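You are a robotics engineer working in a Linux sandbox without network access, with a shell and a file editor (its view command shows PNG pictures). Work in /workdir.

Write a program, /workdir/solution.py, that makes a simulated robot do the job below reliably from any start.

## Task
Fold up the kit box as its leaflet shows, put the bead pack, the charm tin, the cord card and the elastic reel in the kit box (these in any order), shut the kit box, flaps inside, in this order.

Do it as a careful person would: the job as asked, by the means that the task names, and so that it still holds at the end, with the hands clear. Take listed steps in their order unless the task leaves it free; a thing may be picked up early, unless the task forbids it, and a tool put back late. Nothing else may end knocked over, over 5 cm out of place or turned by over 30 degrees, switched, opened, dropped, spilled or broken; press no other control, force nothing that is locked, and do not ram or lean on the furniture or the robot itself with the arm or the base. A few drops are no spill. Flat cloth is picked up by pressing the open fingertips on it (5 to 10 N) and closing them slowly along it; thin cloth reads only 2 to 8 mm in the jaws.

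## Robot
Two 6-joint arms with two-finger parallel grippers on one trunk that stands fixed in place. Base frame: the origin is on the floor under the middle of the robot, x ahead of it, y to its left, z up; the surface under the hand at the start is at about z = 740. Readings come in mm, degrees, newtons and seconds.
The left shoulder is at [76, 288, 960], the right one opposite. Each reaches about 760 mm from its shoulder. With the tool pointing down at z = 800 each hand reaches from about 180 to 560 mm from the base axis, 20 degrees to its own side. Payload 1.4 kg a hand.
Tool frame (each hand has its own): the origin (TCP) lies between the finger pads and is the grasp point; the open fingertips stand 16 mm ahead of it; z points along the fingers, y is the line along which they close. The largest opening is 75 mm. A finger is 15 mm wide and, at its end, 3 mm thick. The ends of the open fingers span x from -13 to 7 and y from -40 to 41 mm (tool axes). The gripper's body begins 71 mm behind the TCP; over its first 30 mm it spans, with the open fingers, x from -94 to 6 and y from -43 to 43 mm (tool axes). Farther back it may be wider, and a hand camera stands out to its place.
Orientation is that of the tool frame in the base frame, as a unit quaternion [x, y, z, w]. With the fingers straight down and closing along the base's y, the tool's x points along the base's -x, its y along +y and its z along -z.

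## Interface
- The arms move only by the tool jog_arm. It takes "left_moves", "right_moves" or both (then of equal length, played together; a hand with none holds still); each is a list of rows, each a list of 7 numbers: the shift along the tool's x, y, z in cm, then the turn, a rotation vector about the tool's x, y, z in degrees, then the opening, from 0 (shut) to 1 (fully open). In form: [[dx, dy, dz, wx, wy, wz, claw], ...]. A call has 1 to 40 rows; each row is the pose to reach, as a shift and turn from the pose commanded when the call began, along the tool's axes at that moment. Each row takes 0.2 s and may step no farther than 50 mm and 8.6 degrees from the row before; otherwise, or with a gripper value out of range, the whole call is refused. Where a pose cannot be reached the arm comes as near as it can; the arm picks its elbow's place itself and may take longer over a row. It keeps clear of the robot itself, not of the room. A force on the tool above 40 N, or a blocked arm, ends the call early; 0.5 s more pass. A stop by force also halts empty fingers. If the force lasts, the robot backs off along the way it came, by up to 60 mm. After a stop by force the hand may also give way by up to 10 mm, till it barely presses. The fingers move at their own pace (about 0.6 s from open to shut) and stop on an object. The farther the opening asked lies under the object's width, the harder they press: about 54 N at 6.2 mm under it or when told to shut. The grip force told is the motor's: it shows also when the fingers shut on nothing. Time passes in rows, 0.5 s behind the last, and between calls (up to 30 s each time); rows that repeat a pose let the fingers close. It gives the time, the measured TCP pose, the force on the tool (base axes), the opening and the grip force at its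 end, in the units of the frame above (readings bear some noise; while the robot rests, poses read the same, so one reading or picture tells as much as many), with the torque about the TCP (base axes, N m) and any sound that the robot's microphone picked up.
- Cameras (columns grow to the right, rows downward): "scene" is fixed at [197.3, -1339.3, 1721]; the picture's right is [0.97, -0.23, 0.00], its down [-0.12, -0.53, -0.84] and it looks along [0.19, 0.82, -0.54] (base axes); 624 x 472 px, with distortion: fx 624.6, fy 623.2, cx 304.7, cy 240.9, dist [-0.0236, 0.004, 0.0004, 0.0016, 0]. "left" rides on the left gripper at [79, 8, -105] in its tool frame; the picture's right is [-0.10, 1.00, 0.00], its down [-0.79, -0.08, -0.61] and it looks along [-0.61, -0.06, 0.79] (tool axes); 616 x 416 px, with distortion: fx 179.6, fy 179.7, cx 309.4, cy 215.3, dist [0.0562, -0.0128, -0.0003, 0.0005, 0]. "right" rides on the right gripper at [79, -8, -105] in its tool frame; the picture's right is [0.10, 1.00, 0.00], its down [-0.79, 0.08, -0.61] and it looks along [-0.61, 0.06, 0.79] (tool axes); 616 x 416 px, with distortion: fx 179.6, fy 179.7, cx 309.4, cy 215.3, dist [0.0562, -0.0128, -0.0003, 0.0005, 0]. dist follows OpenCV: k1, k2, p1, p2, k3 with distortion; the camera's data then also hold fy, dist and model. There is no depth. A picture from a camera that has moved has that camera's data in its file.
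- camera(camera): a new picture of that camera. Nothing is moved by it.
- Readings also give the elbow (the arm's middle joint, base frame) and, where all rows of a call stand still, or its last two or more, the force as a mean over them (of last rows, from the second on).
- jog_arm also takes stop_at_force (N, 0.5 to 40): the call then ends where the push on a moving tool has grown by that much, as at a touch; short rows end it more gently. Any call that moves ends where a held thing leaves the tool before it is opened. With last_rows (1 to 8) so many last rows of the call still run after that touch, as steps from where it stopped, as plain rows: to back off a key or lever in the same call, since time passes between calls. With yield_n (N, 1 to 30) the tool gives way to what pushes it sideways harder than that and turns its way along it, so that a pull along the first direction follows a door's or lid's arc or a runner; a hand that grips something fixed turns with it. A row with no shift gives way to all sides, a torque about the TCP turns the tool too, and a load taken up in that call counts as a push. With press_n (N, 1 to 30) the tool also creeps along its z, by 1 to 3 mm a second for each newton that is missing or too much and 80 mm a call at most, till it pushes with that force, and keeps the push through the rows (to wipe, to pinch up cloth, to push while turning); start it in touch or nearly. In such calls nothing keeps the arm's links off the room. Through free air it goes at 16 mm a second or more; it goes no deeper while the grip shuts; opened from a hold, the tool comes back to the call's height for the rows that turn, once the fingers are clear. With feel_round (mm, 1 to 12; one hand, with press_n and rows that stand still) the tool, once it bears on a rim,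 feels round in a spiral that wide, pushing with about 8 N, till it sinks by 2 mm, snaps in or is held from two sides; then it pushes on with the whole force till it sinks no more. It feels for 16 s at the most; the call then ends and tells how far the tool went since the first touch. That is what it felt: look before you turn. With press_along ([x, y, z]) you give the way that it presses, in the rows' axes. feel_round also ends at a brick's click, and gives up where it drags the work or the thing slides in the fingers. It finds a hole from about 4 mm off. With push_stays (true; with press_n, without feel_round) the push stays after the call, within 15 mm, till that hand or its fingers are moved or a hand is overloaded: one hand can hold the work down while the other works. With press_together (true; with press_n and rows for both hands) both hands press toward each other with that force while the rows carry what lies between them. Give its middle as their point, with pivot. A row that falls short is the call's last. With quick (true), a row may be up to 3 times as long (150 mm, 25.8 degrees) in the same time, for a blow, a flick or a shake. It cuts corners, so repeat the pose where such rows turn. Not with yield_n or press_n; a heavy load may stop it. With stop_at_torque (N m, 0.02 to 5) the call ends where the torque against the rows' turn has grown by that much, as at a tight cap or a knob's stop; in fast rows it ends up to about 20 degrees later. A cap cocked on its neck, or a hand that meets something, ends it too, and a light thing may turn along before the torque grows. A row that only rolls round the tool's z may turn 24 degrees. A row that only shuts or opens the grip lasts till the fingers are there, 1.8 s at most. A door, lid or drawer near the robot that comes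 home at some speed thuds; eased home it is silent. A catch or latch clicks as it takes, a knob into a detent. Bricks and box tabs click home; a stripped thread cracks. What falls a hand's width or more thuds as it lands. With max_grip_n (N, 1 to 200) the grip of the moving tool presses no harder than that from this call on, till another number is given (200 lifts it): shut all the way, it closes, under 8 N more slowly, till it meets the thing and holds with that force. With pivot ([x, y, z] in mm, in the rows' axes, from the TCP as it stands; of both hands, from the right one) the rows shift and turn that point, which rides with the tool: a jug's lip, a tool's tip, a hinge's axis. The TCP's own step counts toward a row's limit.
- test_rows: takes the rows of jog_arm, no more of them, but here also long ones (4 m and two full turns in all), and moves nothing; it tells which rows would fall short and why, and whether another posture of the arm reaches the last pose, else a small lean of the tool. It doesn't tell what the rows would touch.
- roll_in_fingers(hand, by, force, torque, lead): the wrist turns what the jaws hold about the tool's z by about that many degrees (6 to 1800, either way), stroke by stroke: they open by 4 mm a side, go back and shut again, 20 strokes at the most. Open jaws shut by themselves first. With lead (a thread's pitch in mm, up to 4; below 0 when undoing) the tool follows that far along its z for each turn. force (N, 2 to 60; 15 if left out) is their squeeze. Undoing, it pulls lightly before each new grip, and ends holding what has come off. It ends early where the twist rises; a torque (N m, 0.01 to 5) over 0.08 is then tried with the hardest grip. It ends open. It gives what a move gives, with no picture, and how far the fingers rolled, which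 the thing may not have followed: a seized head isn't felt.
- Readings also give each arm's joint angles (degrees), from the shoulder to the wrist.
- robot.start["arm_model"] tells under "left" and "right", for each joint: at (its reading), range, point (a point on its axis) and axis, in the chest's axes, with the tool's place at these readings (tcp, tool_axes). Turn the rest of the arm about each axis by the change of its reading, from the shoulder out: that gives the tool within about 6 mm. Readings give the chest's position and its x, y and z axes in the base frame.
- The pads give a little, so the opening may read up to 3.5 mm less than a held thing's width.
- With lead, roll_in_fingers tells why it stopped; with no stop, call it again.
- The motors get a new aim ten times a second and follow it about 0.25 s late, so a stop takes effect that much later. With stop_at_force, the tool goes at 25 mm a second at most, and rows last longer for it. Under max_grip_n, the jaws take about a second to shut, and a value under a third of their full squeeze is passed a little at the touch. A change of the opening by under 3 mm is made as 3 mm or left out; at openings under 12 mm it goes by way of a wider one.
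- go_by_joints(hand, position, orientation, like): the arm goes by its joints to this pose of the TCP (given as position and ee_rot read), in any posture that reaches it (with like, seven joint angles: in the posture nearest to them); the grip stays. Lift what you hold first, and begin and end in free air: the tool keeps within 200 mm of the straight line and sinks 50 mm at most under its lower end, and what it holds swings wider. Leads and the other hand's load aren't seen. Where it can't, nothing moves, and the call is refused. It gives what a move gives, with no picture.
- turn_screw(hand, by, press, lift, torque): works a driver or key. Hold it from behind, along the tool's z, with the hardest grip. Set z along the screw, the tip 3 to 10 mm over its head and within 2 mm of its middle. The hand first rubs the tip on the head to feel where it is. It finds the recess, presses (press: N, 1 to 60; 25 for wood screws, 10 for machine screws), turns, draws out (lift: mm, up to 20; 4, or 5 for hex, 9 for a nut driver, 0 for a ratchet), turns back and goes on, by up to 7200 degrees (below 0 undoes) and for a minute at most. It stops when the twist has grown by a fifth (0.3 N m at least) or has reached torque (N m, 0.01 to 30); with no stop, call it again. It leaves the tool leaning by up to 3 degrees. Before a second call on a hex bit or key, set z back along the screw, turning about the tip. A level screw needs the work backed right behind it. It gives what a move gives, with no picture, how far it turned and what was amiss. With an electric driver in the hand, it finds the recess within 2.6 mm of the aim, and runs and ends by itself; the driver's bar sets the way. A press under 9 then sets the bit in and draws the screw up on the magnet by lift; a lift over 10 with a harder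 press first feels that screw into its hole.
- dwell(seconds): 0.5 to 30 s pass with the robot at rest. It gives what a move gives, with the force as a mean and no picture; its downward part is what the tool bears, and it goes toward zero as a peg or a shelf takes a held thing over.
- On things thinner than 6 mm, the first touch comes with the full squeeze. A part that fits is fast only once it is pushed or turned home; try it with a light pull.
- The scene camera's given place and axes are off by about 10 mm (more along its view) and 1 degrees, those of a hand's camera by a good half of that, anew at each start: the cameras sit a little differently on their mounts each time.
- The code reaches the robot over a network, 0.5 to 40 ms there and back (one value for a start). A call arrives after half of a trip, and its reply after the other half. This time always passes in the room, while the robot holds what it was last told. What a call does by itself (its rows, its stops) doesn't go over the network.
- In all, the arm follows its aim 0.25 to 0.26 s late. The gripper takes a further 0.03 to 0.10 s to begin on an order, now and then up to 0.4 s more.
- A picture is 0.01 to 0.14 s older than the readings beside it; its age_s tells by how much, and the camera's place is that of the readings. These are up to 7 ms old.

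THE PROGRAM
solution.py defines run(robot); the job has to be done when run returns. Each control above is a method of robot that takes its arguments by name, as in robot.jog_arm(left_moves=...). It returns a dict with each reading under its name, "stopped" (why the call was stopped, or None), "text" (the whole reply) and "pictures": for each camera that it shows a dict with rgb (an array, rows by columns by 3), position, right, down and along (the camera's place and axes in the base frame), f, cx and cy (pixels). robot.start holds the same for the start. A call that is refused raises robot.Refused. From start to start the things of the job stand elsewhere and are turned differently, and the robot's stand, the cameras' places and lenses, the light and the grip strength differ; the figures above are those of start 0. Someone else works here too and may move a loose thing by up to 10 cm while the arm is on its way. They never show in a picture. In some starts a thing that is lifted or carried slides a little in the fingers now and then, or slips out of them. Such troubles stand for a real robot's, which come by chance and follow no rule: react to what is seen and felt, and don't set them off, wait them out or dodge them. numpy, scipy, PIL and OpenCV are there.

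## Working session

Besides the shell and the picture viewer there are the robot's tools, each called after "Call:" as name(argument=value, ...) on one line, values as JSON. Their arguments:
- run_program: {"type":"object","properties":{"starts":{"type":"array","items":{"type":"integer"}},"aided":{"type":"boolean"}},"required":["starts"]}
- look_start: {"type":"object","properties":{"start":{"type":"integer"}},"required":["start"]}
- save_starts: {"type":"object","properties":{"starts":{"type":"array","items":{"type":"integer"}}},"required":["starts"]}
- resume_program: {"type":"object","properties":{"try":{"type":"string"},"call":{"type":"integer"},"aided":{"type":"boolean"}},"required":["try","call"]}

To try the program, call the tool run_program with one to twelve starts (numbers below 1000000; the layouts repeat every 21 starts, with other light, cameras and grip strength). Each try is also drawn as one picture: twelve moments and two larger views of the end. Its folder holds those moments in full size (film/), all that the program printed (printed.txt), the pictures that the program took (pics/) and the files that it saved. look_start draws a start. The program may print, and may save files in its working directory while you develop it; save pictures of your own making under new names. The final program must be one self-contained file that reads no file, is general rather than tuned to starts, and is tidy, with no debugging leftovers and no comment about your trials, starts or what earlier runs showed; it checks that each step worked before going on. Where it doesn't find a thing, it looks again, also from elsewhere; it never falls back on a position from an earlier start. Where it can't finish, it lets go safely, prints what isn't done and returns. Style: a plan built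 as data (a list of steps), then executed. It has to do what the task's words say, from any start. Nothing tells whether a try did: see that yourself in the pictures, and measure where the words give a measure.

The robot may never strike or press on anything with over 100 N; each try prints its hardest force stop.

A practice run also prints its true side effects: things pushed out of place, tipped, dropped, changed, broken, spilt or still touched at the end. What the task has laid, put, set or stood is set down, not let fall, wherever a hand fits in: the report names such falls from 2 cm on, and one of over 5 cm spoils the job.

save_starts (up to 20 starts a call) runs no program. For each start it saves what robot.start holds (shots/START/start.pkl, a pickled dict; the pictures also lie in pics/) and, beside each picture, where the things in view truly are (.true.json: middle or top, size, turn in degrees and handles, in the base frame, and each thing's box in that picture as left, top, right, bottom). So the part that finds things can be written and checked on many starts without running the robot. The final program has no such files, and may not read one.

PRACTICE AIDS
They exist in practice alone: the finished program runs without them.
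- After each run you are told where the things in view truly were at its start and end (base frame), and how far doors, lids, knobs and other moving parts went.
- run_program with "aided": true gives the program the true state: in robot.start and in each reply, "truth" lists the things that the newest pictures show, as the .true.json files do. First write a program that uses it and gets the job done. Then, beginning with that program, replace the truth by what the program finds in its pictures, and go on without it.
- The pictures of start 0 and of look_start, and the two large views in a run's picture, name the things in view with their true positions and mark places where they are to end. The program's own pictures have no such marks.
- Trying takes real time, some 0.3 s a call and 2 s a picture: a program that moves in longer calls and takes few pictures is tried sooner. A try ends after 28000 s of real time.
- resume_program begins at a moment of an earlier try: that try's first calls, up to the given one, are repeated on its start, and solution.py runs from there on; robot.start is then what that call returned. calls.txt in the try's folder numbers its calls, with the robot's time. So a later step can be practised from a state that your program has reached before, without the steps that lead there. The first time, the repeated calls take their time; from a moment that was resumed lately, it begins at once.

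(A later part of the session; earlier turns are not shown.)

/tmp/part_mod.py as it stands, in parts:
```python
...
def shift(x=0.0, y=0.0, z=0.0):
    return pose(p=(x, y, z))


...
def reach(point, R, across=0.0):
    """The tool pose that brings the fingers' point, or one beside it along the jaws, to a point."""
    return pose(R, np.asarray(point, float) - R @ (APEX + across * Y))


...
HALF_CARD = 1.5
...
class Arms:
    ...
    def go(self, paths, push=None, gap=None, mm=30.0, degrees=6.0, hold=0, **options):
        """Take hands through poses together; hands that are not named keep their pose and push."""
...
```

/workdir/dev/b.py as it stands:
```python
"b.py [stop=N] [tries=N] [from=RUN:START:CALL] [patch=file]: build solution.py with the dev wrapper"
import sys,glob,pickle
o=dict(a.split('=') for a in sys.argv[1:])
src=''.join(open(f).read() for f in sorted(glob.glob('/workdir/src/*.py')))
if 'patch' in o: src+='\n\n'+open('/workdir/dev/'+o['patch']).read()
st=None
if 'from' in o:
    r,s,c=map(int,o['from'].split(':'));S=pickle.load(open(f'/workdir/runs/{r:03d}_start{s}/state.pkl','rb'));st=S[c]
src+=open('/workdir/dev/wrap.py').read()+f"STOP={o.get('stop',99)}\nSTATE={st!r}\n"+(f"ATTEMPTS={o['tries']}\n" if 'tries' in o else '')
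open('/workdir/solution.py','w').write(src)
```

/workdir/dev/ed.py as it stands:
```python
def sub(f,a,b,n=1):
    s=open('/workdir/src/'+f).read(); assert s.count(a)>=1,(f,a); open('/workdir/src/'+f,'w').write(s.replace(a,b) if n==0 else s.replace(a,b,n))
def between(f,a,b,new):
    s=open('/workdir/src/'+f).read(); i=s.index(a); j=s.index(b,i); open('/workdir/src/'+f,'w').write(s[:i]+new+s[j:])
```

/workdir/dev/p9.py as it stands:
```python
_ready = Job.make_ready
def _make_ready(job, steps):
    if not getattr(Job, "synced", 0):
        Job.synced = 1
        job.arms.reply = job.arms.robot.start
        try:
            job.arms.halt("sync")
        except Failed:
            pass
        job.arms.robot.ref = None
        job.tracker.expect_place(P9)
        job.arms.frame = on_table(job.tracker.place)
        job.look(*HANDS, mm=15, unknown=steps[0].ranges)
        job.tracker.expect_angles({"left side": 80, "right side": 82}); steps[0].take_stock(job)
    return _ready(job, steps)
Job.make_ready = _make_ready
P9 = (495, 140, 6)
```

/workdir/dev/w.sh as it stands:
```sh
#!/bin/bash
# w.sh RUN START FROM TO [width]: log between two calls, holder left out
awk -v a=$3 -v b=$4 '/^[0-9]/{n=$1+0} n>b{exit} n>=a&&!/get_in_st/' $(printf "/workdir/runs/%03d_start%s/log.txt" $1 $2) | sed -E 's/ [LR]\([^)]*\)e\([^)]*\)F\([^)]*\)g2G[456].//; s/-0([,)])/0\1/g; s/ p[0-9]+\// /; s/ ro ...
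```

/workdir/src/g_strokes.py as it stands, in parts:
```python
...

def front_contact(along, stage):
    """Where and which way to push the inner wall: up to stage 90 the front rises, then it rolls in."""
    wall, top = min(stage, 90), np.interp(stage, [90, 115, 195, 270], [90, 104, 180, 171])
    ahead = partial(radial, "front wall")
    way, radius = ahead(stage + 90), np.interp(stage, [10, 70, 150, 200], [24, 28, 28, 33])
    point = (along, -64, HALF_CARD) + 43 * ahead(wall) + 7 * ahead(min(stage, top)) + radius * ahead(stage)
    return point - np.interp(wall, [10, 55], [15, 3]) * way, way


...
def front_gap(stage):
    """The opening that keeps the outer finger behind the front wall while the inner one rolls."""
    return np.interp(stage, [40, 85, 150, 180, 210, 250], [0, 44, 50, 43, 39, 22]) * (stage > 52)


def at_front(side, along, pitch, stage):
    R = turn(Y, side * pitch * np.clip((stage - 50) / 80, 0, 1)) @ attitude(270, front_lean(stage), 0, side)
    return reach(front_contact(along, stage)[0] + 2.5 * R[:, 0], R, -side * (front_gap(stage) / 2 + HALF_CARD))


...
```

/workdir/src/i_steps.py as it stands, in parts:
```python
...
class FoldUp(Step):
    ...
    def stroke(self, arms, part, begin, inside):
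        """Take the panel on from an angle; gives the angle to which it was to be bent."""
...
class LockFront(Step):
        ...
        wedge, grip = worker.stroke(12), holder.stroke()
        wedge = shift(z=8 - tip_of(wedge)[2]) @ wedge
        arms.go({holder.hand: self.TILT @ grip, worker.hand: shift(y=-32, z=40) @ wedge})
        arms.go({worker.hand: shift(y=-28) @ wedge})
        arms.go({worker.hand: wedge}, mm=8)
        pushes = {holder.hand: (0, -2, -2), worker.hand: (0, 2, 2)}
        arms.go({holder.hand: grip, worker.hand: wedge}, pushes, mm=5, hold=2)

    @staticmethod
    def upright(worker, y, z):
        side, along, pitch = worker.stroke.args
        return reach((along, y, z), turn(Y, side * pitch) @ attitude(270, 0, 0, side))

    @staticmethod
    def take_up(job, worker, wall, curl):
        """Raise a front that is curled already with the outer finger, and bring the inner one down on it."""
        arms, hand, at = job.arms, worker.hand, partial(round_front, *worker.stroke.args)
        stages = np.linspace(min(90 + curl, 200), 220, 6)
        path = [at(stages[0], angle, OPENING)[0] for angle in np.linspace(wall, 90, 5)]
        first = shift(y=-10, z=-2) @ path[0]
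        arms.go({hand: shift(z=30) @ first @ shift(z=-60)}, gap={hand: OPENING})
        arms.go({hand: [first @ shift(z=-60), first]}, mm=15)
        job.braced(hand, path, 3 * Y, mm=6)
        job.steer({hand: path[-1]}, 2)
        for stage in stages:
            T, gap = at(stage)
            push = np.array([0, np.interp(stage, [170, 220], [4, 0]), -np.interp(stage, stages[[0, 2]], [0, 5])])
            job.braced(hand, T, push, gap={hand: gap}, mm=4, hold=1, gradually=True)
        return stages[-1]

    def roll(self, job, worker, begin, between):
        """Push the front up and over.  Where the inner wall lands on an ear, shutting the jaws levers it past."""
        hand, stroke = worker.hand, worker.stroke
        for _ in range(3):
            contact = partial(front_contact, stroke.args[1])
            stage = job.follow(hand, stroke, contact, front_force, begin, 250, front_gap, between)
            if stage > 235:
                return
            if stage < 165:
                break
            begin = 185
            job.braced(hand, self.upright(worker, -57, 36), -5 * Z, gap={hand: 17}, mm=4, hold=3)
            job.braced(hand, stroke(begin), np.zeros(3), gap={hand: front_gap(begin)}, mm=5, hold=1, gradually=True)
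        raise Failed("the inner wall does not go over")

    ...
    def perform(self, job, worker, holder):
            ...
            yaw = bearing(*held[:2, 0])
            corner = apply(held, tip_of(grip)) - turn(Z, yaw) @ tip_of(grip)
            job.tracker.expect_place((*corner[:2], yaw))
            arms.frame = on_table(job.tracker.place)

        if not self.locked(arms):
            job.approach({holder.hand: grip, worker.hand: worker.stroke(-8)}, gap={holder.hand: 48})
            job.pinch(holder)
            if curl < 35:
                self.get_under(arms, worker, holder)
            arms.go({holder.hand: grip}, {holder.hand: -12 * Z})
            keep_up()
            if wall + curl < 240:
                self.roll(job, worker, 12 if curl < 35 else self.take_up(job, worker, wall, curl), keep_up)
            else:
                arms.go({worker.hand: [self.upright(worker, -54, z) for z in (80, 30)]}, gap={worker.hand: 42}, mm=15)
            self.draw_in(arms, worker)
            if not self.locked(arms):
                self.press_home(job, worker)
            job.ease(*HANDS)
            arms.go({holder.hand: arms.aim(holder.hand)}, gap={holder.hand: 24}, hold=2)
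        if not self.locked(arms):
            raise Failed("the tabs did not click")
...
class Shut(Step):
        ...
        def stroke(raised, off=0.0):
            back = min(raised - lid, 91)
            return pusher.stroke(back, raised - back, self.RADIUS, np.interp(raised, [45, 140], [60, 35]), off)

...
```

```bash
cd /workdir && python3 - <<'E'
import sys; sys.path.insert(0,'dev')
from ed import *
sub('g_strokes.py','''def front_contact(along, stage):
    """Where and which way to push the inner wall: up to stage 90 the front rises, then it rolls in."""
    wall, top = min(stage, 90),''','''def front_contact(along, stage, curl=0.0):
    """Where and which way to push the inner wall at this angle: first the front rises with its curl, then it rolls."""
    wall, top = min(stage - curl, 90),''')
sub('g_strokes.py','def at_front(side, along, pitch, stage):','def at_front(side, along, pitch, stage, curl=0.0):')
sub('g_strokes.py','''    return reach(front_contact(along, stage)[0] + 2.5 * R[:, 0], R, -side * (front_gap(stage) / 2 + HALF_CARD))''',
'''    return reach(front_contact(along, stage, curl)[0] + 2.5 * R[:, 0], R, -side * (front_gap(stage) / 2 + HALF_CARD))''')
sub('i_steps.py','''    @staticmethod
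    def upright(''','''    @staticmethod
    def get_behind(arms, worker, wall, curl):
        """Come down behind a front that stands off the table; gives the stage at which the hand then is."""
        stage = wall + curl - 20
        path = [shift(0, y, z) @ worker.stroke(stage, curl) for y, z in ((-25, 60), (-25, 0), (0, 0))]
        arms.go({worker.hand: path}, gap={worker.hand: front_gap(stage)}, mm=15)
        return stage

    @staticmethod
    def upright(''')
sub('i_steps.py','Raise a front that is curled already with','Raise a front that is curled right over with')
sub('i_steps.py','def roll(self, job, worker, begin, between):','def roll(self, job, worker, begin, between, curl=0.0):')
sub('i_steps.py','''        hand, stroke = worker.hand, worker.stroke
        for _ in range(3):
            contact = partial(front_contact, stroke.args[1])
''','''        hand, stroke = worker.hand, partial(worker.stroke, curl=curl)
        contact = partial(front_contact, stroke.args[1], curl=curl)
        for _ in range(3):
''')
sub('i_steps.py','''            if curl < 35:
                self.get_under''','''            if wall + curl < 45:
                self.get_under''')
sub('i_steps.py','''            if wall + curl < 240:
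                self.roll(job, worker, 12 if curl < 35 else self.take_up(job, worker, wall, curl), keep_up)
''','''            if wall + curl < 45:
                self.roll(job, worker, 12, keep_up)
            elif curl < 75:
                self.roll(job, worker, self.get_behind(arms, worker, wall, curl + 10), keep_up, curl + 10)
            elif wall + curl < 240:
                self.roll(job, worker, self.take_up(job, worker, wall, curl), keep_up)
''')
E
python3 dev/b.py stop=7 tries=2 from=99:335:241 patch=p9.py; cat src/*.py | awk 'length>120' | head
```

```text
(no output)
```

Call:
resume_program(try="098_start335", call=312, aided=true)

```text
start 335: the program ran to its end; ended at 586 s after 52 calls; force stops 0; side effects: none; picture: runs/104_start335/film.png
truly, at the start (base frame, mm): kit box middle [394.0, 210.0, 741.0], turned 39.0 degrees; bead pack middle [288.0, -69.0, 754.0], turned -114.0 degrees; kit box inside top [393.0, 212.0, 743.0], turned 39.0 degrees; charm tin middle [352.0, -98.0, 754.0], turned -114.0 degrees; cord card middle [421.0, -129.0, 754.0], turned -114.0 degrees; elastic reel middle [489.0, -160.0, 754.0], turned -114.0 degrees; beige goods board middle [389.0, -114.0, 743.0], turned -114.0 degrees; kit box left front ear middle [357.0, 68.0, 741.0], turned to -0.0 degrees (shut 90.0, open 0.0); kit box left back ear middle [249.0, 203.0, 741.0], turned to 0.0 degrees (shut 90.0, open 0.0); kit box left side middle [302.0, 136.0, 741.0], turned to 0.0 degrees (shut 90.0, open 0.0); kit box back wall middle [340.0, 277.0, 741.0], turned to -0.0 degrees (shut 90.0, open 0.0); kit box left lid wing middle [204.0, 275.0, 741.0], turned to 0.0 degrees (shut 90.0, open 0.0); kit box lid middle [290.0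, 340.0, 741.0], turned to -0.0 degrees (shut 90.0, open 0.0); kit box front wall middle [448.0, 144.0, 741.0], turned to -0.0 degrees (shut 90.0, open 0.0); kit box inner wall middle [479.0, 105.0, 741.0], turned to -0.0 degrees (shut 90.0, open 0.0); kit box wall top middle [463.0, 124.0, 741.0], turned to -0.0 degrees (shut 90.0, open 0.0)
truly, at the end (base frame, mm): kit box middle [503.0, 161.0, 742.0], turned 7.0 degrees; bead pack middle [288.0, -69.0, 754.0], turned -114.0 degrees; kit box inside top [503.0, 163.0, 743.0], turned 7.0 degrees; charm tin middle [352.0, -98.0, 754.0], turned -114.0 degrees; cord card middle [421.0, -129.0, 754.0], turned -114.0 degrees; elastic reel middle [489.0, -160.0, 754.0], turned -114.0 degrees; kit box wall top middle [511.0, 101.0, 785.0], turned to 79.9 degrees (shut 90.0, open 0.0); kit box inner wall middle [511.0, 105.0, 765.0], turned to 99.0 degrees (shut 90.0, open 0.0); kit box front wall middle [512.0, 98.0, 763.0], turned to 89.4 degrees (shut 90.0, open 0.0); kit box right side middle [599.0, 174.0, 763.0], turned to 89.9 degrees (shut 90.0, open 0.0); kit box left front ear middle [442.0, 92.0, 764.0], turned to 89.5 degrees (shut 90.0, open 0.0); kit box right back ear middle [567.0, 232.0, 763.0], turned to 86.4 degrees (shut 90.0, open 0.0); kit box left side middle [407.0, 149.0, 763.0], turned to 88.7 degrees (shut 90.0, open 0.0); kit box left back ear middle [423.0, 214.0, 763.0], turned to 87.0 degrees (shut 90.0, open 0.0); kit box back wall middle [492.0, 247.0, 742.0], turned to 0.0 degrees (shut 90.0, open 0.0); kit box right lid wing middle [589.0, 343.0, 742.0], turned to 0.7 degrees (shut 90.0, open 0.0)
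truly, parts that move: kit box left front ear turns from 90 (shut) to 0 (open) degrees: -0 at the start, -0 to 106.1 on the way, 89.5 at the end; kit box left back ear turns from 90 (shut) to 0 (open) degrees: 0 at the start, 0 to 87.1 on the way, 87 at the end; kit box left side turns from 90 (shut) to 0 (open) degrees: 0 at the start, 0 to 91.8 on the way, 88.7 at the end; kit box back wall turns from 90 (shut) to 0 (open) degrees: -0 at the start, -0 to 0.4 on the way, 0 at the end; kit box left lid wing turns from 90 (shut) to 0 (open) degrees: 0 at the start, 0 to 0 on the way, 0 at the end; kit box lid turns from 90 (shut) to 0 (open) degrees: -0 at the start, -0 to -0 on the way, 0 at the end; kit box front wall turns from 90 (shut) to 0 (open) degrees: -0 at the start, -0 to 90.7 on the way, 89.4 at the end; kit box inner wall turns from 90 (shut) to 0 (open) degrees: -0 at the start, -0 to 109.8 on the way, 99 at the end
```

```bash
cd /workdir; bash dev/w.sh 104 335 256 312 150 | head -50
```

```text
256 get_behin R(-17,-144,21)e(-1,1,0)g27
257 f R(-15,-129,38)e(-1,12,5)F(0,2,1)g40 fw=26
258 f R(-12,-119,48)e(0,-2,-3)F(0,1,0)g46 fw=38 box(2,2,-1;0;t0)
259 f R(-13,-96,57)e(-3,9,1)F(0,3,0)g46 fw=53 wt=53 rfe=88
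260 f R(-11,-78,57)e(-2,3,-1)F(0,3,-1)g48 fw=65 iw=12 wt=60 box(2,2,-1;0;t0)
261 f R(-13,-64,52)e(-3,1,-4)F(0,2,-2)g48 fw=77 wt=66 box(2,2,-1;0;t0)
262 f R(-15,-54,48)e(-3,0,-3)F(0,2,-3)g48 lfe=100 fw=87 iw=14 rfe=89
263 f R(-16,-49,44)e(-3,0,0)F(0,1,-3)g43 lfe=106 LS=86 fw=91 iw=16 wt=74
264 f R(-18,-49,40)e(-4,-2,3)F(0,0,-3)g40 LS=90 iw=18 wt=82 rfe=91
265 f R(-18,-43,33)e(-3,3,0)F(0,0,-5)g41G1 lfe=100 LS=92 iw=20 wt=90
266 f R(-17,-46,32)e(-1,2,4)F(0,-2,-6)g41G1 iw=24
267 f R(-18,-47,30)e(-1,1,3)F(0,-3,-7)g38G1 lfe=98 iw=31
268 f R(-20,-60,11)e(-4,-11,-12)F(0,-4,-6)g35G2 lfe=91 iw=59 wt=98 rfe=90
269 f R(-20,-57,11)e(-3,-2,-3)F(0,-6,-3)g24G10 fw=88 iw=61 box(1,-3,-1;1;t0)
270 draw_in/squeeze R(-19,-51,4)e(-4,2,-1)F(0,0,-4)g33 LS=90 iw=52 wt=95
271 draw_in/squeeze R(-17,-60,4)e(-2,1,-2)g8G59 LS=88 iw=110 wt=70 box(1,2,-1;1;t0)
272 draw_in R(-17,-58,5)e(-2,3,-1)g14G5 iw=100 wt=73 box(1,2,-1;-0;t0)
273 draw_in/grip_ligh R(-17,-58,9)e(-2,3,-10)g15G3 iw=98 RS=92 box(1,2,3;-0;t2)
274 draw_in/grip_ligh R(-17,-59,11)e(-2,2,-8)g9G30 iw=107 box(1,2,2;-0;t2)
275 draw_in/grip_ligh R(-17,-60,11)e(-2,1,-8)g17 iw=103 wt=76 RS=90 box(1,2,-1;-0;t0)
276 draw_in/grip_ligh R(-17,-60,11)e(-2,1,-8)g9G20
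277 draw_in/grip_ligh R(-17,-60,12)e(-2,1,-7)g17 iw=101 wt=77 box(1,2,-1;1;t0)
278 draw_in/grip_ligh R(-17,-59,12)e(-2,2,-7)g9G25
279 draw_in/grip_ligh R(-17,-59,13)e(-2,2,-6)g17 box(1,2,-1;1;t0)
280 draw_in/grip_ligh R(-16,-60,13)e(-1,1,-6)g9G26 wt=80
281 draw_in R(-16,-55,13)e(-1,6,9)F(0,0,-10)g9G26
282 draw_in R(-16,-56,13)e(-1,5,9)F(0,0,-10)g9G26
283 draw_in R(-16,-60,13)e(0,-4,0)g9G26
284 draw_in/squeeze R(-21,-57,5)e(-6,-4,0)F(0,0,-4)g32 iw=99 box(0,3,-1;1;t0)
285 draw_in/squeeze R(-16,-59,5)e(-1,2,-1)g9G59 box(1,3,0;-0;t0) !! heard: click, click
286 draw_in R(-18,-58,4)e(-1,1,0)g9G58 box(0,3,-1;-0;t0)
287 draw_in R(-18,-58,4)e(-1,1,0)g31 box(0,3,-1;-0;t0)
288 draw_in R(-14,-61,88)e(1,0,3)g31 box(0,3,-1;-0;t0)
289 ease L(95,19,21)e(-2,-1,1)g2G59 R(-14,-61,88)e(0,0,0)g31 box(0,3,0;-0;t0)
290 p2001 L(95,19,22)e(-2,-1,1)g24 box(0,3,0;-0;t0)
291 review/rise L(94,19,103)e(-1,0,1)g24 R(-13,-63,99)e(0,-2,-3)g31 box(0,3,0;-0;t0)
   look@293 ok n2 fit71,81 place(492,163,7) off(2,0,0;0.1)
   scanned lbe=88(87) rbe=88(86)
== 7 fold up the flap @293 586s real 174s
== end @293 586s real 174s {'lfe': 89.5, 'lbe': 87.0, 'LS': 88.7, 'bw': 0.0, 'lw': 0.2, 'lid': 0.0, 'fw': 89.4, 'iw': 99.0, 'wt': 79.9, 'RS': 89.9, 'r
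```

```bash
cd /workdir; cp -r src dev/bak/src104; sed -n '/^class Shut/,/^PLAN/p' src/i_steps.py; awk 'NR>=505' runs/098_start329/calls.txt | awk '{printf "%s:%s%s ", $1,$2,($4=="jog_arm"?"":"("substr($4,1,3)")")}'
```

```text
class Shut(Step):
    """Push the lid over, steer its flap behind the front wall with a finger, and press it down."""
    title, result = "shut the box", {"back wall": 90, "lid": 90, "flap": 90}
    ranges = {"back wall": np.arange(26, 95, 4), "lid": np.arange(0, 101, 4)}
    RADIUS, SPRUNG = 60.0, {"back wall": 50, "lid": 48, "flap": 58}     # where it is pushed; how it stands if let go
    AJAR, DOWN = 148, 174                                               # the two creases' bend: wings in; looks shut
    more = 0                                                            # how much deeper the finger goes after a miss

    def find_teams(self):
        pushers = parts("left", on_lid, [(37, 3, self.RADIUS, 60, 20), (90, 40, self.RADIUS, 40),
                                         (90, 65, self.RADIUS, 35), (90, 90, self.RADIUS, 35)], (15, 28, 0), (1,))
        guides = parts("right", before_box, [(-45, 43, 60), (-45, 43, 60), (-96, 59, 13), (-50, 51, 13)],
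                       (14, 22, 30), (-1,))
        return pairs(pushers, guides)

    @staticmethod
    def press(job, stroke, aside):
        """Press the lid down, while the other hand steps aside; gives whether the lid is felt to lie on the walls."""
        job.arms.go({"left": stroke(174), **aside}, push={"left": (0, -2, -5)}, mm=8)
        if job.arms.tip("left")[2] < 54.5:
            job.steer({"left": stroke(179)}, 3, most=(2, 2.5, 8))
        return job.arms.tip("left")[2] < 50.5

    @staticmethod
    def sweep(job, stroke, front):
        """Turn the flap in till it hangs down, letting the lid up meanwhile so that the flap clears the wall."""
        arms, steer = job.arms, partial(job.steer, most=(4, 6, 9))
        arms.go({"right": front(-98, 59, 13)}, mm=12)
        arms.go({"left": stroke(156)}, push={"left": (0, -1, -2)}, mm=5)
        steer({"left": stroke(158), "right": front(-94, 59, 13)}, 2)
        for raised, y, z, force in ((158, -78, 59, 0), (156, -72, 57, 0.4), (153, -66, 55, 0.6), (152, -59, 54, 0.6),
                                    (152, -52, 53, 0.5)):
            steer({"left": stroke(raised), "right": front(y, z, 13)}, ahead={"right": force * Y})
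        for _ in range(5):
            steer({"left": stroke(152), "right": front(-46, 53, 13)})
            if arms.lag("right")[1] < 2.5:
                break

    @staticmethod
    def lift_out(job, front, force):
        """Draw the right finger straight up from behind the wall, while the left one holds the lid."""
        arms, out = job.arms, front(job.arms.tip("right")[1] - 2, 56, 13)
        arms.go({"left": arms.pose("left"), "right": out}, push={"left": -Y - force * Z, "right": Y + Z}, mm=5)
        for _ in range(3):
            if arms.lag("right")[2] > 5:
                job.steer({"right": out}, most=(4, 1, 5))

    def tuck(self, job, stroke, front):
        """Take the flap down behind the wall with the right finger; gives whether the lid went home."""
        def deeper(y, z, lean):
            return front(y + self.more, z, lean)

        arms = job.arms
        self.sweep(job, lambda raised: stroke(raised - self.more / 2), deeper)
        for raised, y, z, force in ((156, -46, 50, 0.3), (160, -46, 47, 0.3), (164, -47, 46, 0.3), (168, -49, 46, 0),
                                    *[(171, -50, 46, 0)] * 3):
            job.steer({"left": stroke(raised), "right": deeper(y, z, 13)}, most=(4, 5, 9), ahead={"right": force * Y})
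            if arms.lag("right")[1] > 11 or arms.tip("left")[2] < 62.5:
                break
        sunk = arms.tip("left")[2] < 62.5
        self.lift_out(job, front, 5 if sunk else 2)
        if sunk and self.press(job, stroke, {"right": front(-80, 58, 13)}):
            return True
        arms.go({"left": stroke(self.AJAR), "right": front(-98, 59, 13)}, push={"left": (0, -1, -2)}, mm=8)
        return False

    def push_over(self, job, stroke, front, begin):
        """Push the lid till its wings are in, while the right finger holds the front wall down."""
        def contact(raised):
            return tip_of(stroke(raised)), unit(tip_of(stroke(raised + 4)) - tip_of(stroke(raised - 4)))

        arms, behind = job.arms, stroke(begin, 14)
        job.approach({"left": shift(y=85) @ behind, "right": front(-45, 43, 60)})
        arms.go({"left": shift(y=70, z=25) @ behind, "right": front(-45, 52, 60)})
        arms.go({"right": front(-45, 43, 60)}, push={"right": (0, 1, -12)}, mm=5, hold=2)
        arms.go({"left": behind}, mm=15)
        job.tracker.expect_angles(self.SPRUNG)
        if job.follow("left", stroke, contact, lambda raised: 2.0, begin, 153, step=15) < 145:
            raise Failed("the wings do not go in")
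        arms.go({"left": stroke(154), "right": front(-45, 48, 60)}, push={"left": (0, -1.2, -2.5)})
        job.steer({"left": stroke(154), "right": front(-47, 54, 60)}, 2)
        arms.go({"right": [front(-75, 60, 60), front(-100, 64, 45)]}, mm=12, push={"right": arms.push("right")})

    def perform(self, job, pusher, guide):
        tracker, front = job.tracker, guide.stroke
        begin = tracker.angles["back wall"] + tracker.angles["lid"]
        lid = tracker.angles["lid"] * (begin < self.AJAR)

        def stroke(raised, off=0.0):
            back = min(raised - lid, 91)
            return pusher.stroke(back, raised - back, self.RADIUS, np.interp(raised, [45, 140], [60, 35]), off)

        if begin < self.AJAR:
            self.push_over(job, stroke, front, begin)
        else:
            ready = {"left": stroke(self.AJAR), "right": front(-100, 64, 45)}
            job.approach(ready)
            job.arms.go(ready, mm=15)
        home = begin >= self.DOWN and self.press(job, stroke, {})
        if not (home or self.tuck(job, stroke, front)):
            self.more = 3
            raise Failed("the flap does not go in")
        job.ease("left")
        tracker.expect_angles(self.result)
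        try:
            angles = job.review(self.ranges)
            if angles["back wall"] + angles["lid"] < self.DOWN:
                raise Failed("the lid stands open")
        except Failed:
            tracker.expect_angles(self.SPRUNG)
            raise


PLAN = [
505:865.4 506:866.4 507:867.6 508:868.5 509:870.3 510:872.0 511:872.8 512:873.7 513:874.7 514:876.3 515:877.4 516:878.6 517:879.7 518:880.9 519:882.0 520:883.0 521:883.9 522:884.9 523:885.9 524:887.3 525:888.0(go_) 526:888.8(go_) 527:890.2 528:891.0(go_) 529:891.7(go_) 530:893.1 531:894.8 532:895.6(go_) 533:896.3(go_) 534:897.3 535:897.3(cam) 536:897.5(cam) 537:900.9 538:904.1 539:904.1(cam) 540:904.2(cam) 541:906.2 542:907.8 543:909.4 544:911.3 545:913.2 546:914.4 547:915.4 548:916.5 549:917.6 550:918.6 551:920.3 552:922.1 553:922.8 554:923.8 555:924.7 556:926.3 557:927.4 558:928.6 559:929.8 560:930.9 561:932.1 562:933.0 563:934.0 564:934.9 565:935.9 566:936.8 567:938.0 568:939.3 569:940.5 570:941.4 571:942.5 572:943.2 573:944.2 574:944.2(cam) 575:944.4(cam) 576:948.6 577:949.3 578:950.1(go_) 579:950.8(go_) 580:952.0 
```

```bash
cd /workdir && python3 dev/b.py
```

```text
(no output)
```

Call:
run_program(starts=[329,339,340,341,342,343,344,345,346,347,348,349], aided=true)

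```text
start 329: the program ran to its end; ended at 816 s after 505 calls; force stops 0; side effects: none; picture: runs/105_start329/film.png
truly, at the start (base frame, mm): kit box middle [441.0, 53.0, 741.0], turned 6.0 degrees; bead pack middle [613.0, -202.0, 754.0], turned 93.0 degrees; kit box inside top [441.0, 54.0, 743.0], turned 6.0 degrees; charm tin middle [543.0, -206.0, 754.0], turned 93.0 degrees; cord card middle [468.0, -210.0, 754.0], turned 93.0 degrees; elastic reel middle [393.0, -215.0, 754.0], turned 93.0 degrees; kit box left back ear middle [315.0, 125.0, 741.0], turned to 0.0 degrees (shut 90.0, open 0.0); kit box left side middle [323.0, 40.0, 741.0], turned to 0.0 degrees (shut 90.0, open 0.0); kit box left lid wing middle [316.0, 209.0, 741.0], turned to 0.0 degrees (shut 90.0, open 0.0); kit box back wall middle [432.0, 138.0, 741.0], turned to -0.0 degrees (shut 90.0, open 0.0); kit box left front ear middle [333.0, -47.0, 741.0], turned to -0.0 degrees (shut 90.0, open 0.0); kit box lid middle [423.0, 218.0, 741.0], turned to -0.0 degrees (shut 90.0, open 0.0); kit box front wall middle [450.0, -33.0, 741.0], turned to -0.0 degrees (shut 90.0, open 0.0); kit box wall top middle [452.0, -58.0, 741.0], turned to -0.0 degrees (shut 90.0, open 0.0); kit box lid flap middle [415.0, 294.0, 741.0], turned to 0.0 degrees (shut 90.0, open 0.0); kit box inner wall middle [455.0, -82.0, 741.0], turned to 0.0 degrees (shut 90.0, open 0.0)
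truly, at the end (base frame, mm): kit box middle [440.0, -3.0, 741.0], turned -31.0 degrees; kit box inside top [441.0, -2.0, 743.0], turned -31.0 degrees; kit box lid middle [444.0, 3.0, 781.0], turned to 95.7 degrees (shut 90.0, open 0.0); kit box wall top middle [408.0, -56.0, 785.0], turned to 86.1 degrees (shut 90.0, open 0.0); kit box front wall middle [407.0, -59.0, 763.0], turned to 89.3 degrees (shut 90.0, open 0.0); kit box inner wall middle [410.0, -52.0, 764.0], turned to 92.9 degrees (shut 90.0, open 0.0); kit box lid flap middle [413.0, -49.0, 761.0], turned to 83.8 degrees (shut 90.0, open 0.0); kit box back wall middle [474.0, 52.0, 763.0], turned to 87.3 degrees (shut 90.0, open 0.0); kit box left back ear middle [410.0, 86.0, 763.0], turned to 89.5 degrees (shut 90.0, open 0.0); kit box left lid wing middle [364.0, 48.0, 765.0], turned to 92.4 degrees (shut 90.0, open 0.0); kit box left side middle [357.0, 46.0, 763.0], turned to 89.7 degrees (shut 90.0, open 0.0); kit box right side middle [523.0, -53.0, 763.0], turned to 89.7 degrees (shut 90.0, open 0.0); beige goods board middle [503.0, -208.0, 743.0], turned 93.0 degrees; box leaflet middle [878.0, 57.0, 873.0], turned -74.0 degrees
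truly, parts that move: kit box left back ear turns from 90 (shut) to 0 (open) degrees: 0 at the start, -9.5 to 170.2 on the way, 89.5 at the end; kit box left side turns from 90 (shut) to 0 (open) degrees: 0 at the start, 0 to 138.9 on the way, 89.7 at the end; kit box left lid wing turns from 90 (shut) to 0 (open) degrees: 0 at the start, 0 to 156.3 on the way, 92.4 at the end; kit box back wall turns from 90 (shut) to 0 (open) degrees: -0 at the start, -0.3 to 90.6 on the way, 87.3 at the end; kit box left front ear turns from 90 (shut) to 0 (open) degrees: -0 at the start, -9.5 to 165.8 on the way, 89.5 at the end; kit box lid turns from 90 (shut) to 0 (open) degrees: -0 at the start, -0.1 to 95.7 on the way, 95.7 at the end; kit box front wall turns from 90 (shut) to 0 (open) degrees: -0 at the start, -0 to 90.9 on the way, 89.3 at the end; kit box wall top turns from 90 (shut) to 0 (open) degrees: -0 at the start, -0 to 97.5 on the way, 86.1 at the end

start 339: the program ran to its end; ended at 936 s after 588 calls; force stops 0; side effects: none; picture: runs/105_start339/film.png
truly, at the start (base frame, mm): kit box middle [502.0, 113.0, 741.0], turned 12.0 degrees; bead pack middle [471.0, -227.0, 754.0], turned 45.0 degrees; kit box inside top [502.0, 115.0, 743.0], turned 12.0 degrees; charm tin middle [422.0, -178.0, 754.0], turned 46.0 degrees; cord card middle [368.0, -125.0, 754.0], turned 45.0 degrees; elastic reel middle [315.0, -73.0, 754.0], turned 46.0 degrees; kit box left back ear middle [369.0, 172.0, 741.0], turned to 0.0 degrees (shut 90.0, open 0.0); kit box left side middle [386.0, 89.0, 741.0], turned to 0.0 degrees (shut 90.0, open 0.0); kit box left lid wing middle [361.0, 256.0, 741.0], turned to 0.0 degrees (shut 90.0,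 open 0.0); kit box left front ear middle [405.0, 3.0, 741.0], turned to -0.0 degrees (shut 90.0, open 0.0); kit box back wall middle [484.0, 197.0, 741.0], turned to -0.0 degrees (shut 90.0, open 0.0); kit box lid middle [467.0, 276.0, 741.0], turned to -0.0 degrees (shut 90.0, open 0.0); kit box front wall middle [520.0, 29.0, 741.0], turned to -0.0 degrees (shut 90.0, open 0.0); kit box wall top middle [525.0, 5.0, 741.0], turned to -0.0 degrees (shut 90.0, open 0.0); kit box lid flap middle [451.0, 350.0, 741.0], turned to 0.0 degrees (shut 90.0, open 0.0); kit box inner wall middle [530.0, -19.0, 741.0], turned to 0.0 degrees (shut 90.0, open 0.0)
truly, at the end (base frame, mm): kit box middle [414.0, 76.0, 741.0], turned -16.0 degrees; kit box inside top [415.0, 78.0, 743.0], turned -16.0 degrees; kit box lid middle [416.0, 83.0, 781.0], turned to 95.4 degrees (shut 90.0, open 0.0); kit box wall top middle [398.0, 18.0, 785.0], turned to 85.5 degrees (shut 90.0, open 0.0); kit box front wall middle [397.0, 15.0, 763.0], turned to 89.3 degrees (shut 90.0, open 0.0); kit box inner wall middle [399.0, 21.0, 764.0], turned to 93.6 degrees (shut 90.0, open 0.0); kit box back wall middle [432.0, 139.0, 763.0], turned to 87.8 degrees (shut 90.0, open 0.0); kit box lid flap middle [400.0, 26.0, 761.0], turned to 84.3 degrees (shut 90.0, open 0.0); kit box left lid wing middle [329.0, 106.0, 765.0], turned to 96.4 degrees (shut 90.0, open 0.0); kit box left front ear middle [331.0, 37.0, 763.0], turned to 89.5 degrees (shut 90.0, open 0.0); kit box left back ear middle [361.0, 155.0, 763.0], turned to 89.4 degrees (shut 90.0, open 0.0); kit box left side middle [321.0, 103.0, 763.0], turned to 89.7 degrees (shut 90.0, open 0.0); kit box right side middle [507.0, 50.0, 763.0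], turned to 89.7 degrees (shut 90.0, open 0.0); beige goods board middle [393.0, -150.0, 743.0], turned 45.0 degrees
truly, parts that move: kit box left back ear turns from 90 (shut) to 0 (open) degrees: 0 at the start, -9.7 to 167.2 on the way, 89.4 at the end; kit box left side turns from 90 (shut) to 0 (open) degrees: 0 at the start, 0 to 139 on the way, 89.7 at the end; kit box left lid wing turns from 90 (shut) to 0 (open) degrees: 0 at the start, 0 to 161.9 on the way, 96.4 at the end; kit box left front ear turns from 90 (shut) to 0 (open) degrees: -0 at the start, -9.8 to 165.2 on the way, 89.5 at the end; kit box back wall turns from 90 (shut) to 0 (open) degrees: -0 at the start, -0.4 to 90.6 on the way, 87.8 at the end; kit box lid turns from 90 (shut) to 0 (open) degrees: -0 at the start, -0.1 to 95.4 on the way, 95.4 at the end; kit box front wall turns from 90 (shut) to 0 (open) degrees: -0 at the start, -0 to 90.9 on the way, 89.3 at the end; kit box wall top turns from 90 (shut) to 0 (open) degrees: -0 at the start, -0 to 97.6 on the way, 85.5 at the end

start 340: the program ran to its end; ended at 943 s after 582 calls; force stops 0; side effects: none; picture: runs/105_start340/film.png
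truly, at the start (base frame, mm): kit box middle [489.0, 150.0, 741.0], turned 45.0 degrees; bead pack middle [383.0, -135.0, 754.0], turned -94.0 degrees; kit box inside top [488.0, 151.0, 743.0], turned 45.0 degrees; charm tin middle [453.0, -140.0, 754.0], turned -94.0 degrees; cord card middle [527.0, -145.0, 754.0], turned -94.0 degrees; elastic reel middle [602.0, -150.0, 754.0], turned -94.0 degrees; kit box left back ear middle [346.0, 126.0, 741.0], turned to 0.0 degrees (shut 90.0, open 0.0); kit box left lid wing middle [293.0, 192.0, 741.0], turned to 0.0 degrees (shut 90.0, open 0.0); kit box back wall middle [428.0, 210.0, 741.0], turned to -0.0 degrees (shut 90.0, open 0.0); kit box lid middle [371.0, 267.0, 741.0], turned to -0.0 degrees (shut 90.0, open 0.0); kit box left side middle [406.0, 66.0, 741.0], turned to 0.0 degrees (shut 90.0, open 0.0); kit box lid flap middle [317.0, 321.0, 741.0], turned to 0.0 degrees (shut 90.0, open 0.0); kit box left front ear middle [468.0, 4.0, 741.0], turned to -0.0 degrees (shut 90.0, open 0.0); kit box right lid wing middle [445.0, 345.0, 741.0], turned to 0.0 degrees (shut 90.0, open 0.0); kit box right back ear middle [512.0, 293.0, 741.0], turned to 0.0 degrees (shut 90.0, open 0.0); kit box front wall middle [550.0, 89.0, 741.0], turned to -0.0 degrees (shut 90.0, open 0.0)
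truly, at the end (base frame, mm): kit box inside top [388.0, 122.0, 743.0], turned -10.0 degrees; kit box lid middle [389.0, 127.0, 781.0], turned to 95.9 degrees (shut 90.0, open 0.0); kit box wall top middle [378.0, 60.0, 785.0], turned to 81.6 degrees (shut 90.0, open 0.0); kit box front wall middle [377.0, 57.0, 763.0], turned to 89.4 degrees (shut 90.0, open 0.0); kit box inner wall middle [378.0, 64.0, 764.0], turned to 97.3 degrees (shut 90.0, open 0.0); kit box back wall middle [399.0, 184.0, 763.0], turned to 87.3 degrees (shut 90.0, open 0.0); kit box lid flap middle [379.0, 68.0, 761.0], turned to 83.6 degrees (shut 90.0, open 0.0); kit box right side middle [483.0, 104.0, 763.0], turned to 89.8 degrees (shut 90.0, open 0.0); beige goods board middle [493.0, -143.0, 743.0], turned -94.0 degrees
truly, parts that move: kit box left back ear turns from 90 (shut) to 0 (open) degrees: 0 at the start, -9.7 to 168.1 on the way, 89.3 at the end; kit box left lid wing turns from 90 (shut) to 0 (open) degrees: 0 at the start, 0 to 162.6 on the way, 95.5 at the end; kit box back wall turns from 90 (shut) to 0 (open) degrees: -0 at the start, -0.2 to 90.6 on the way, 87.3 at the end; kit box lid turns from 90 (shut) to 0 (open) degrees: -0 at the start, -0 to 95.9 on the way, 95.9 at the end; kit box left side turns from 90 (shut) to 0 (open) degrees: 0 at the start, 0 to 139 on the way, 89.8 at the end; kit box lid flap turns from 90 (shut) to 0 (open) degrees: 0 at the start, 0 to 104.3 on the way, 83.6 at the end; kit box left front ear turns from 90 (shut) to 0 (open) degrees: -0 at the start, -9.8 to 165.5 on the way, 89.5 at the end; kit box right lid wing turns from 90 (shut) to 0 (open) degrees: 0 at the start, 0 to 165.5 on the way, 97.9 at the end
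shut the box: the flap does not go in

start 341: the program ran to its end; ended at 812 s after 526 calls; force stops 0; side effects: none; picture: runs/105_start341/film.png
truly, at the start (base frame, mm): kit box middle [463.0, 224.0, 741.0], turned -67.0 degrees; bead pack middle [336.0, -169.0, 754.0], turned -46.0 degrees; kit box inside top [464.0, 224.0, 743.0], turned -67.0 degrees; charm tin middle [386.0, -120.0, 754.0], turned -46.0 degrees; cord card middle [440.0, -69.0, 754.0], turned -46.0 degrees; elastic reel middle [495.0, -17.0, 754.0], turned -46.0 degrees; beige goods board middle [415.0, -93.0, 743.0], turned -46.0 degrees; kit box inner wall middle [339.0, 170.0, 741.0], turned to 0.0 degrees (shut 90.0, open 0.0); kit box wall top middle [361.0, 180.0, 741.0], turned to -0.0 degrees (shut 90.0, open 0.0); kit box front wall middle [384.0, 190.0, 741.0], turned to -0.0 degrees (shut 90.0, open 0.0); kit box right front ear middle [429.0, 81.0, 741.0], turned to -0.0 degrees (shut 90.0, open 0.0); kit box left front ear middle [336.0, 297.0, 741.0], turned to -0.0 degrees (shut 90.0, open 0.0); kit box right side middle [510.0, 115.0, 741.0], turned to 0.0 degrees (shut 90.0, open 0.0); kit box left side middle [416.0, 332.0, 741.0], turned to 0.0 degrees (shut 90.0, open 0.0); kit box back wall middle [542.0, 258.0, 741.0], turned to -0.0 degrees (shut 90.0, open 0.0); kit box right back ear middle [588.0, 149.0, 741.0], turned to 0.0 degrees (shut 90.0, open 0.0)
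truly, at the end (base frame, mm): kit box middle [377.0, 165.0, 741.0], turned -13.0 degrees; bead pack middle [330.0, 152.0, 751.0], turned -14.0 degrees; kit box inside top [378.0, 167.0, 743.0], turned -13.0 degrees; charm tin middle [386.0, -120.0, 754.0], turned -46.0 degrees; cord card middle [440.0, -69.0, 754.0], turned -46.0 degrees; elastic reel middle [495.0, -17.0, 754.0], turned -46.0 degrees; kit box lid flap middle [421.0, 348.0, 858.0], turned to 62.3 degrees (shut 90.0, open 0.0); kit box left lid wing middle [322.0, 320.0, 819.0], turned to 97.1 degrees (shut 90.0, open 0.0); kit box lid middle [411.0, 306.0, 805.0], turned to 0.4 degrees (shut 90.0, open 0.0); kit box right lid wing middle [497.0, 278.0, 819.0], turned to 97.4 degrees (shut 90.0, open 0.0); kit box left back ear middle [322.0, 243.0, 763.0], turned to 86.1 degrees (shut 90.0, open 0.0); beige goods board middle [415.0, -93.0, 743.0], turned -46.0 degrees; kit box back wall middle [396.0, 244.0, 755.0], turned to 37.9 degrees (shut 90.0, open 0.0); kit box left side middle [283.0, 188.0, 763.0], turned to 90.0 degrees (shut 90.0, open 0.0); kit box right back ear middle [461.0, 208.0, 763.0], turned to 89.5 degrees (shut 90.0, open 0.0); kit box wall top middle [363.0, 106.0, 785.0], turned to 79.6 degrees (shut 90.0, open 0.0)
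truly, parts that move: kit box inner wall turns from 90 (shut) to 0 (open) degrees: 0 at the start, 0 to 110.4 on the way, 99.2 at the end; kit box wall top turns from 90 (shut) to 0 (open) degrees: -0 at the start, -0 to 98.3 on the way, 79.6 at the end; kit box front wall turns from 90 (shut) to 0 (open) degrees: -0 at the start, -0 to 91 on the way, 89.4 at the end; kit box right front ear turns from 90 (shut) to 0 (open) degrees: -0 at the start, -13.5 to 165.4 on the way, 89.6 at the end; kit box left front ear turns from 90 (shut) to 0 (open) degrees: -0 at the start, -6.9 to 165.2 on the way, 89.6 at the end; kit box right side turns from 90 (shut) to 0 (open) degrees: 0 at the start, 0 to 140.8 on the way, 90.4 at the end; kit box left side turns from 90 (shut) to 0 (open) degrees: 0 at the start, 0 to 137.7 on the way, 90 at the end; kit box back wall turns from 90 (shut) to 0 (open) degrees: -0 at the start, -0.2 to 78.4 on the way, 37.9 at the end
put the cord card in the box: it is gone
put the cord card in the box: it is gone
put the cord card in the box: it is gone
put the cord card in the box: it is gone
put the cord card in the box: it is gone
Giving up: 5 tries did not do it. Not done: put the cord card in the box; put the charm tin in the box; put th

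start 342: the program ran to its end; ended at 876 s after 549 calls; force stops 1, the hardest at 40 N; side effects: none; picture: runs/105_start342/film.png
truly, at the start (base frame, mm): kit box middle [435.0, 186.0, 741.0], turned -88.0 degrees; bead pack middle [442.0, -32.0, 754.0], turned -121.0 degrees; kit box inside top [436.0, 186.0, 743.0], turned -88.0 degrees; charm tin middle [502.0, -68.0, 754.0], turned -121.0 degrees; cord card middle [566.0, -107.0, 754.0], turned -121.0 degrees; elastic reel middle [630.0, -147.0, 754.0], turned -121.0 degrees; kit box right front ear middle [350.0, 66.0, 741.0], turned to -0.0 degrees (shut 90.0, open 0.0); kit box inner wall middle [300.0, 182.0, 741.0], turned to 0.0 degrees (shut 90.0, open 0.0); kit box wall top middle [324.0, 183.0, 741.0], turned to -0.0 degrees (shut 90.0, open 0.0); kit box front wall middle [349.0, 184.0, 741.0], turned to -0.0 degrees (shut 90.0, open 0.0); kit box right side middle [438.0, 68.0, 741.0], turned to 0.0 degrees (shut 90.0, open 0.0); beige goods board middle [536.0, -89.0, 743.0], turned -121.0 degrees; kit box left front ear middle [344.0, 302.0, 741.0], turned to -0.0 degrees (shut 90.0, open 0.0); kit box right back ear middle [523.0, 71.0, 741.0], turned to 0.0 degrees (shut 90.0, open 0.0); kit box back wall middle [520.0, 189.0, 741.0], turned to -0.0 degrees (shut 90.0, open 0.0); kit box left side middle [431.0, 304.0, 741.0], turned to 0.0 degrees (shut 90.0, open 0.0)
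truly, at the end (base frame, mm): kit box middle [370.0, 166.0, 741.0], turned -16.0 degrees; kit box inside top [370.0, 167.0, 743.0], turned -16.0 degrees; kit box lid middle [372.0, 173.0, 781.0], turned to 95.8 degrees (shut 90.0, open 0.0); kit box wall top middle [353.0, 107.0, 785.0], turned to 81.6 degrees (shut 90.0, open 0.0); kit box front wall middle [352.0, 104.0, 763.0], turned to 89.4 degrees (shut 90.0, open 0.0); kit box inner wall middle [354.0, 111.0, 764.0], turned to 97.3 degrees (shut 90.0, open 0.0); kit box back wall middle [388.0, 228.0, 763.0], turned to 87.3 degrees (shut 90.0, open 0.0); kit box lid flap middle [355.0, 115.0, 761.0], turned to 83.7 degrees (shut 90.0, open 0.0); kit box left lid wing middle [285.0, 196.0, 765.0], turned to 97.6 degrees (shut 90.0, open 0.0); kit box left back ear middle [318.0, 245.0, 763.0], turned to 89.4 degrees (shut 90.0, open 0.0); kit box right side middle [462.0, 138.0, 763.0], turned to 90.3 degrees (shut 90.0, open 0.0); kit box left side middle [277.0, 193.0, 763.0], turned to 90.0 degrees (shut 90.0, open 0.0); beige goods board middle [539.0, -88.0, 743.0], turned -121.0 degrees
truly, parts that move: kit box right front ear turns from 90 (shut) to 0 (open) degrees: -0 at the start, -28.3 to 162.2 on the way, 89.6 at the end; kit box inner wall turns from 90 (shut) to 0 (open) degrees: 0 at the start, 0 to 109.2 on the way, 97.3 at the end; kit box wall top turns from 90 (shut) to 0 (open) degrees: -0 at the start, -0 to 98.3 on the way, 81.6 at the end; kit box front wall turns from 90 (shut) to 0 (open) degrees: -0 at the start, -0 to 90.9 on the way, 89.4 at the end; kit box right side turns from 90 (shut) to 0 (open) degrees: 0 at the start, 0 to 146.7 on the way, 90.3 at the end; kit box left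 front ear turns from 90 (shut) to 0 (open) degrees: -0 at the start, -25.8 to 162.2 on the way, 89.5 at the end; kit box right back ear turns from 90 (shut) to 0 (open) degrees: 0 at the start, -28.3 to 172 on the way, 89.4 at the end; kit box back wall turns from 90 (shut) to 0 (open) degrees: -0 at the start, -0.3 to 90.6 on the way, 87.3 at the end

start 343: the program ran to its end; ended at 914 s after 552 calls; force stops 0; side effects: none; picture: runs/105_start343/film.png
truly, at the start (base frame, mm): kit box middle [494.0, 216.0, 741.0], turned -81.0 degrees; bead pack middle [606.0, -111.0, 754.0], turned 59.0 degrees; kit box inside top [495.0, 216.0, 743.0], turned -81.0 degrees; charm tin middle [546.0, -74.0, 754.0], turned 59.0 degrees; cord card middle [482.0, -35.0, 754.0], turned 59.0 degrees; elastic reel middle [418.0, 4.0, 754.0], turned 59.0 degrees; kit box inner wall middle [360.0, 195.0, 741.0], turned to -0.0 degrees (shut 90.0, open 0.0); kit box wall top middle [384.0, 199.0, 741.0], turned to -0.0 degrees (shut 90.0, open 0.0); kit box front wall middle [409.0, 203.0, 741.0], turned to -0.0 degrees (shut 90.0, open 0.0); kit box right front ear middle [426.0, 86.0, 741.0], turned to -0.0 degrees (shut 90.0, open 0.0); kit box left front ear middle [388.0, 319.0, 741.0], turned to -0.0 degrees (shut 90.0, open 0.0); kit box right side middle [512.0, 100.0, 741.0], turned to 0.0 degrees (shut 90.0, open 0.0); kit box left side middle [475.0, 333.0, 741.0], turned to 0.0 degrees (shut 90.0, open 0.0); kit box back wall middle [578.0, 230.0, 741.0], turned to -0.0 degrees (shut 90.0, open 0.0); beige goods board middle [512.0, -53.0, 743.0], turned 59.0 degrees; kit box right back ear middle [596.0, 113.0, 741.0], turned to 0.0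 degrees (shut 90.0, open 0.0)
truly, at the end (base frame, mm): kit box middle [454.0, 147.0, 741.0], turned -14.0 degrees; kit box inside top [455.0, 149.0, 743.0], turned -14.0 degrees; kit box wall top middle [439.0, 88.0, 785.0], turned to 83.5 degrees (shut 90.0, open 0.0); kit box lid middle [456.0, 154.0, 781.0], turned to 95.9 degrees (shut 90.0, open 0.0); kit box front wall middle [439.0, 85.0, 763.0], turned to 89.3 degrees (shut 90.0, open 0.0); kit box inner wall middle [440.0, 92.0, 764.0], turned to 95.5 degrees (shut 90.0, open 0.0); kit box lid flap middle [441.0, 96.0, 761.0], turned to 83.7 degrees (shut 90.0, open 0.0); kit box back wall middle [470.0, 210.0, 763.0], turned to 87.3 degrees (shut 90.0, open 0.0); kit box left lid wing middle [368.0, 174.0, 765.0], turned to 96.3 degrees (shut 90.0, open 0.0); kit box left back ear middle [399.0, 224.0, 763.0], turned to 89.4 degrees (shut 90.0, open 0.0); kit box left side middle [360.0, 170.0, 763.0], turned to 89.9 degrees (shut 90.0, open 0.0); kit box right side middle [548.0, 124.0, 763.0], turned to 90.0 degrees (shut 90.0, open 0.0); beige goods board middle [513.0, -53.0, 743.0], turned 59.0 degrees
truly, parts that move: kit box inner wall turns from 90 (shut) to 0 (open) degrees: -0 at the start, -0 to 108.7 on the way, 95.5 at the end; kit box wall top turns from 90 (shut) to 0 (open) degrees: -0 at the start, -0 to 97.8 on the way, 83.5 at the end; kit box front wall turns from 90 (shut) to 0 (open) degrees: -0 at the start, -0 to 90.7 on the way, 89.3 at the end; kit box right front ear turns from 90 (shut) to 0 (open) degrees: -0 at the start, -23.2 to 165.6 on the way, 89.5 at the end; kit box left front ear turns from 90 (shut) to 0 (open) degrees: -0 at the start, -27.9 to 163.7 on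 the way, 89.5 at the end; kit box right side turns from 90 (shut) to 0 (open) degrees: 0 at the start, 0 to 144.3 on the way, 90 at the end; kit box left side turns from 90 (shut) to 0 (open) degrees: 0 at the start, 0 to 146.3 on the way, 89.9 at the end; kit box back wall turns from 90 (shut) to 0 (open) degrees: -0 at the start, -0.6 to 90.6 on the way, 87.3 at the end

start 344: the program ran to its end; ended at 1051 s after 683 calls; force stops 0; side effects: none; picture: runs/105_start344/film.png
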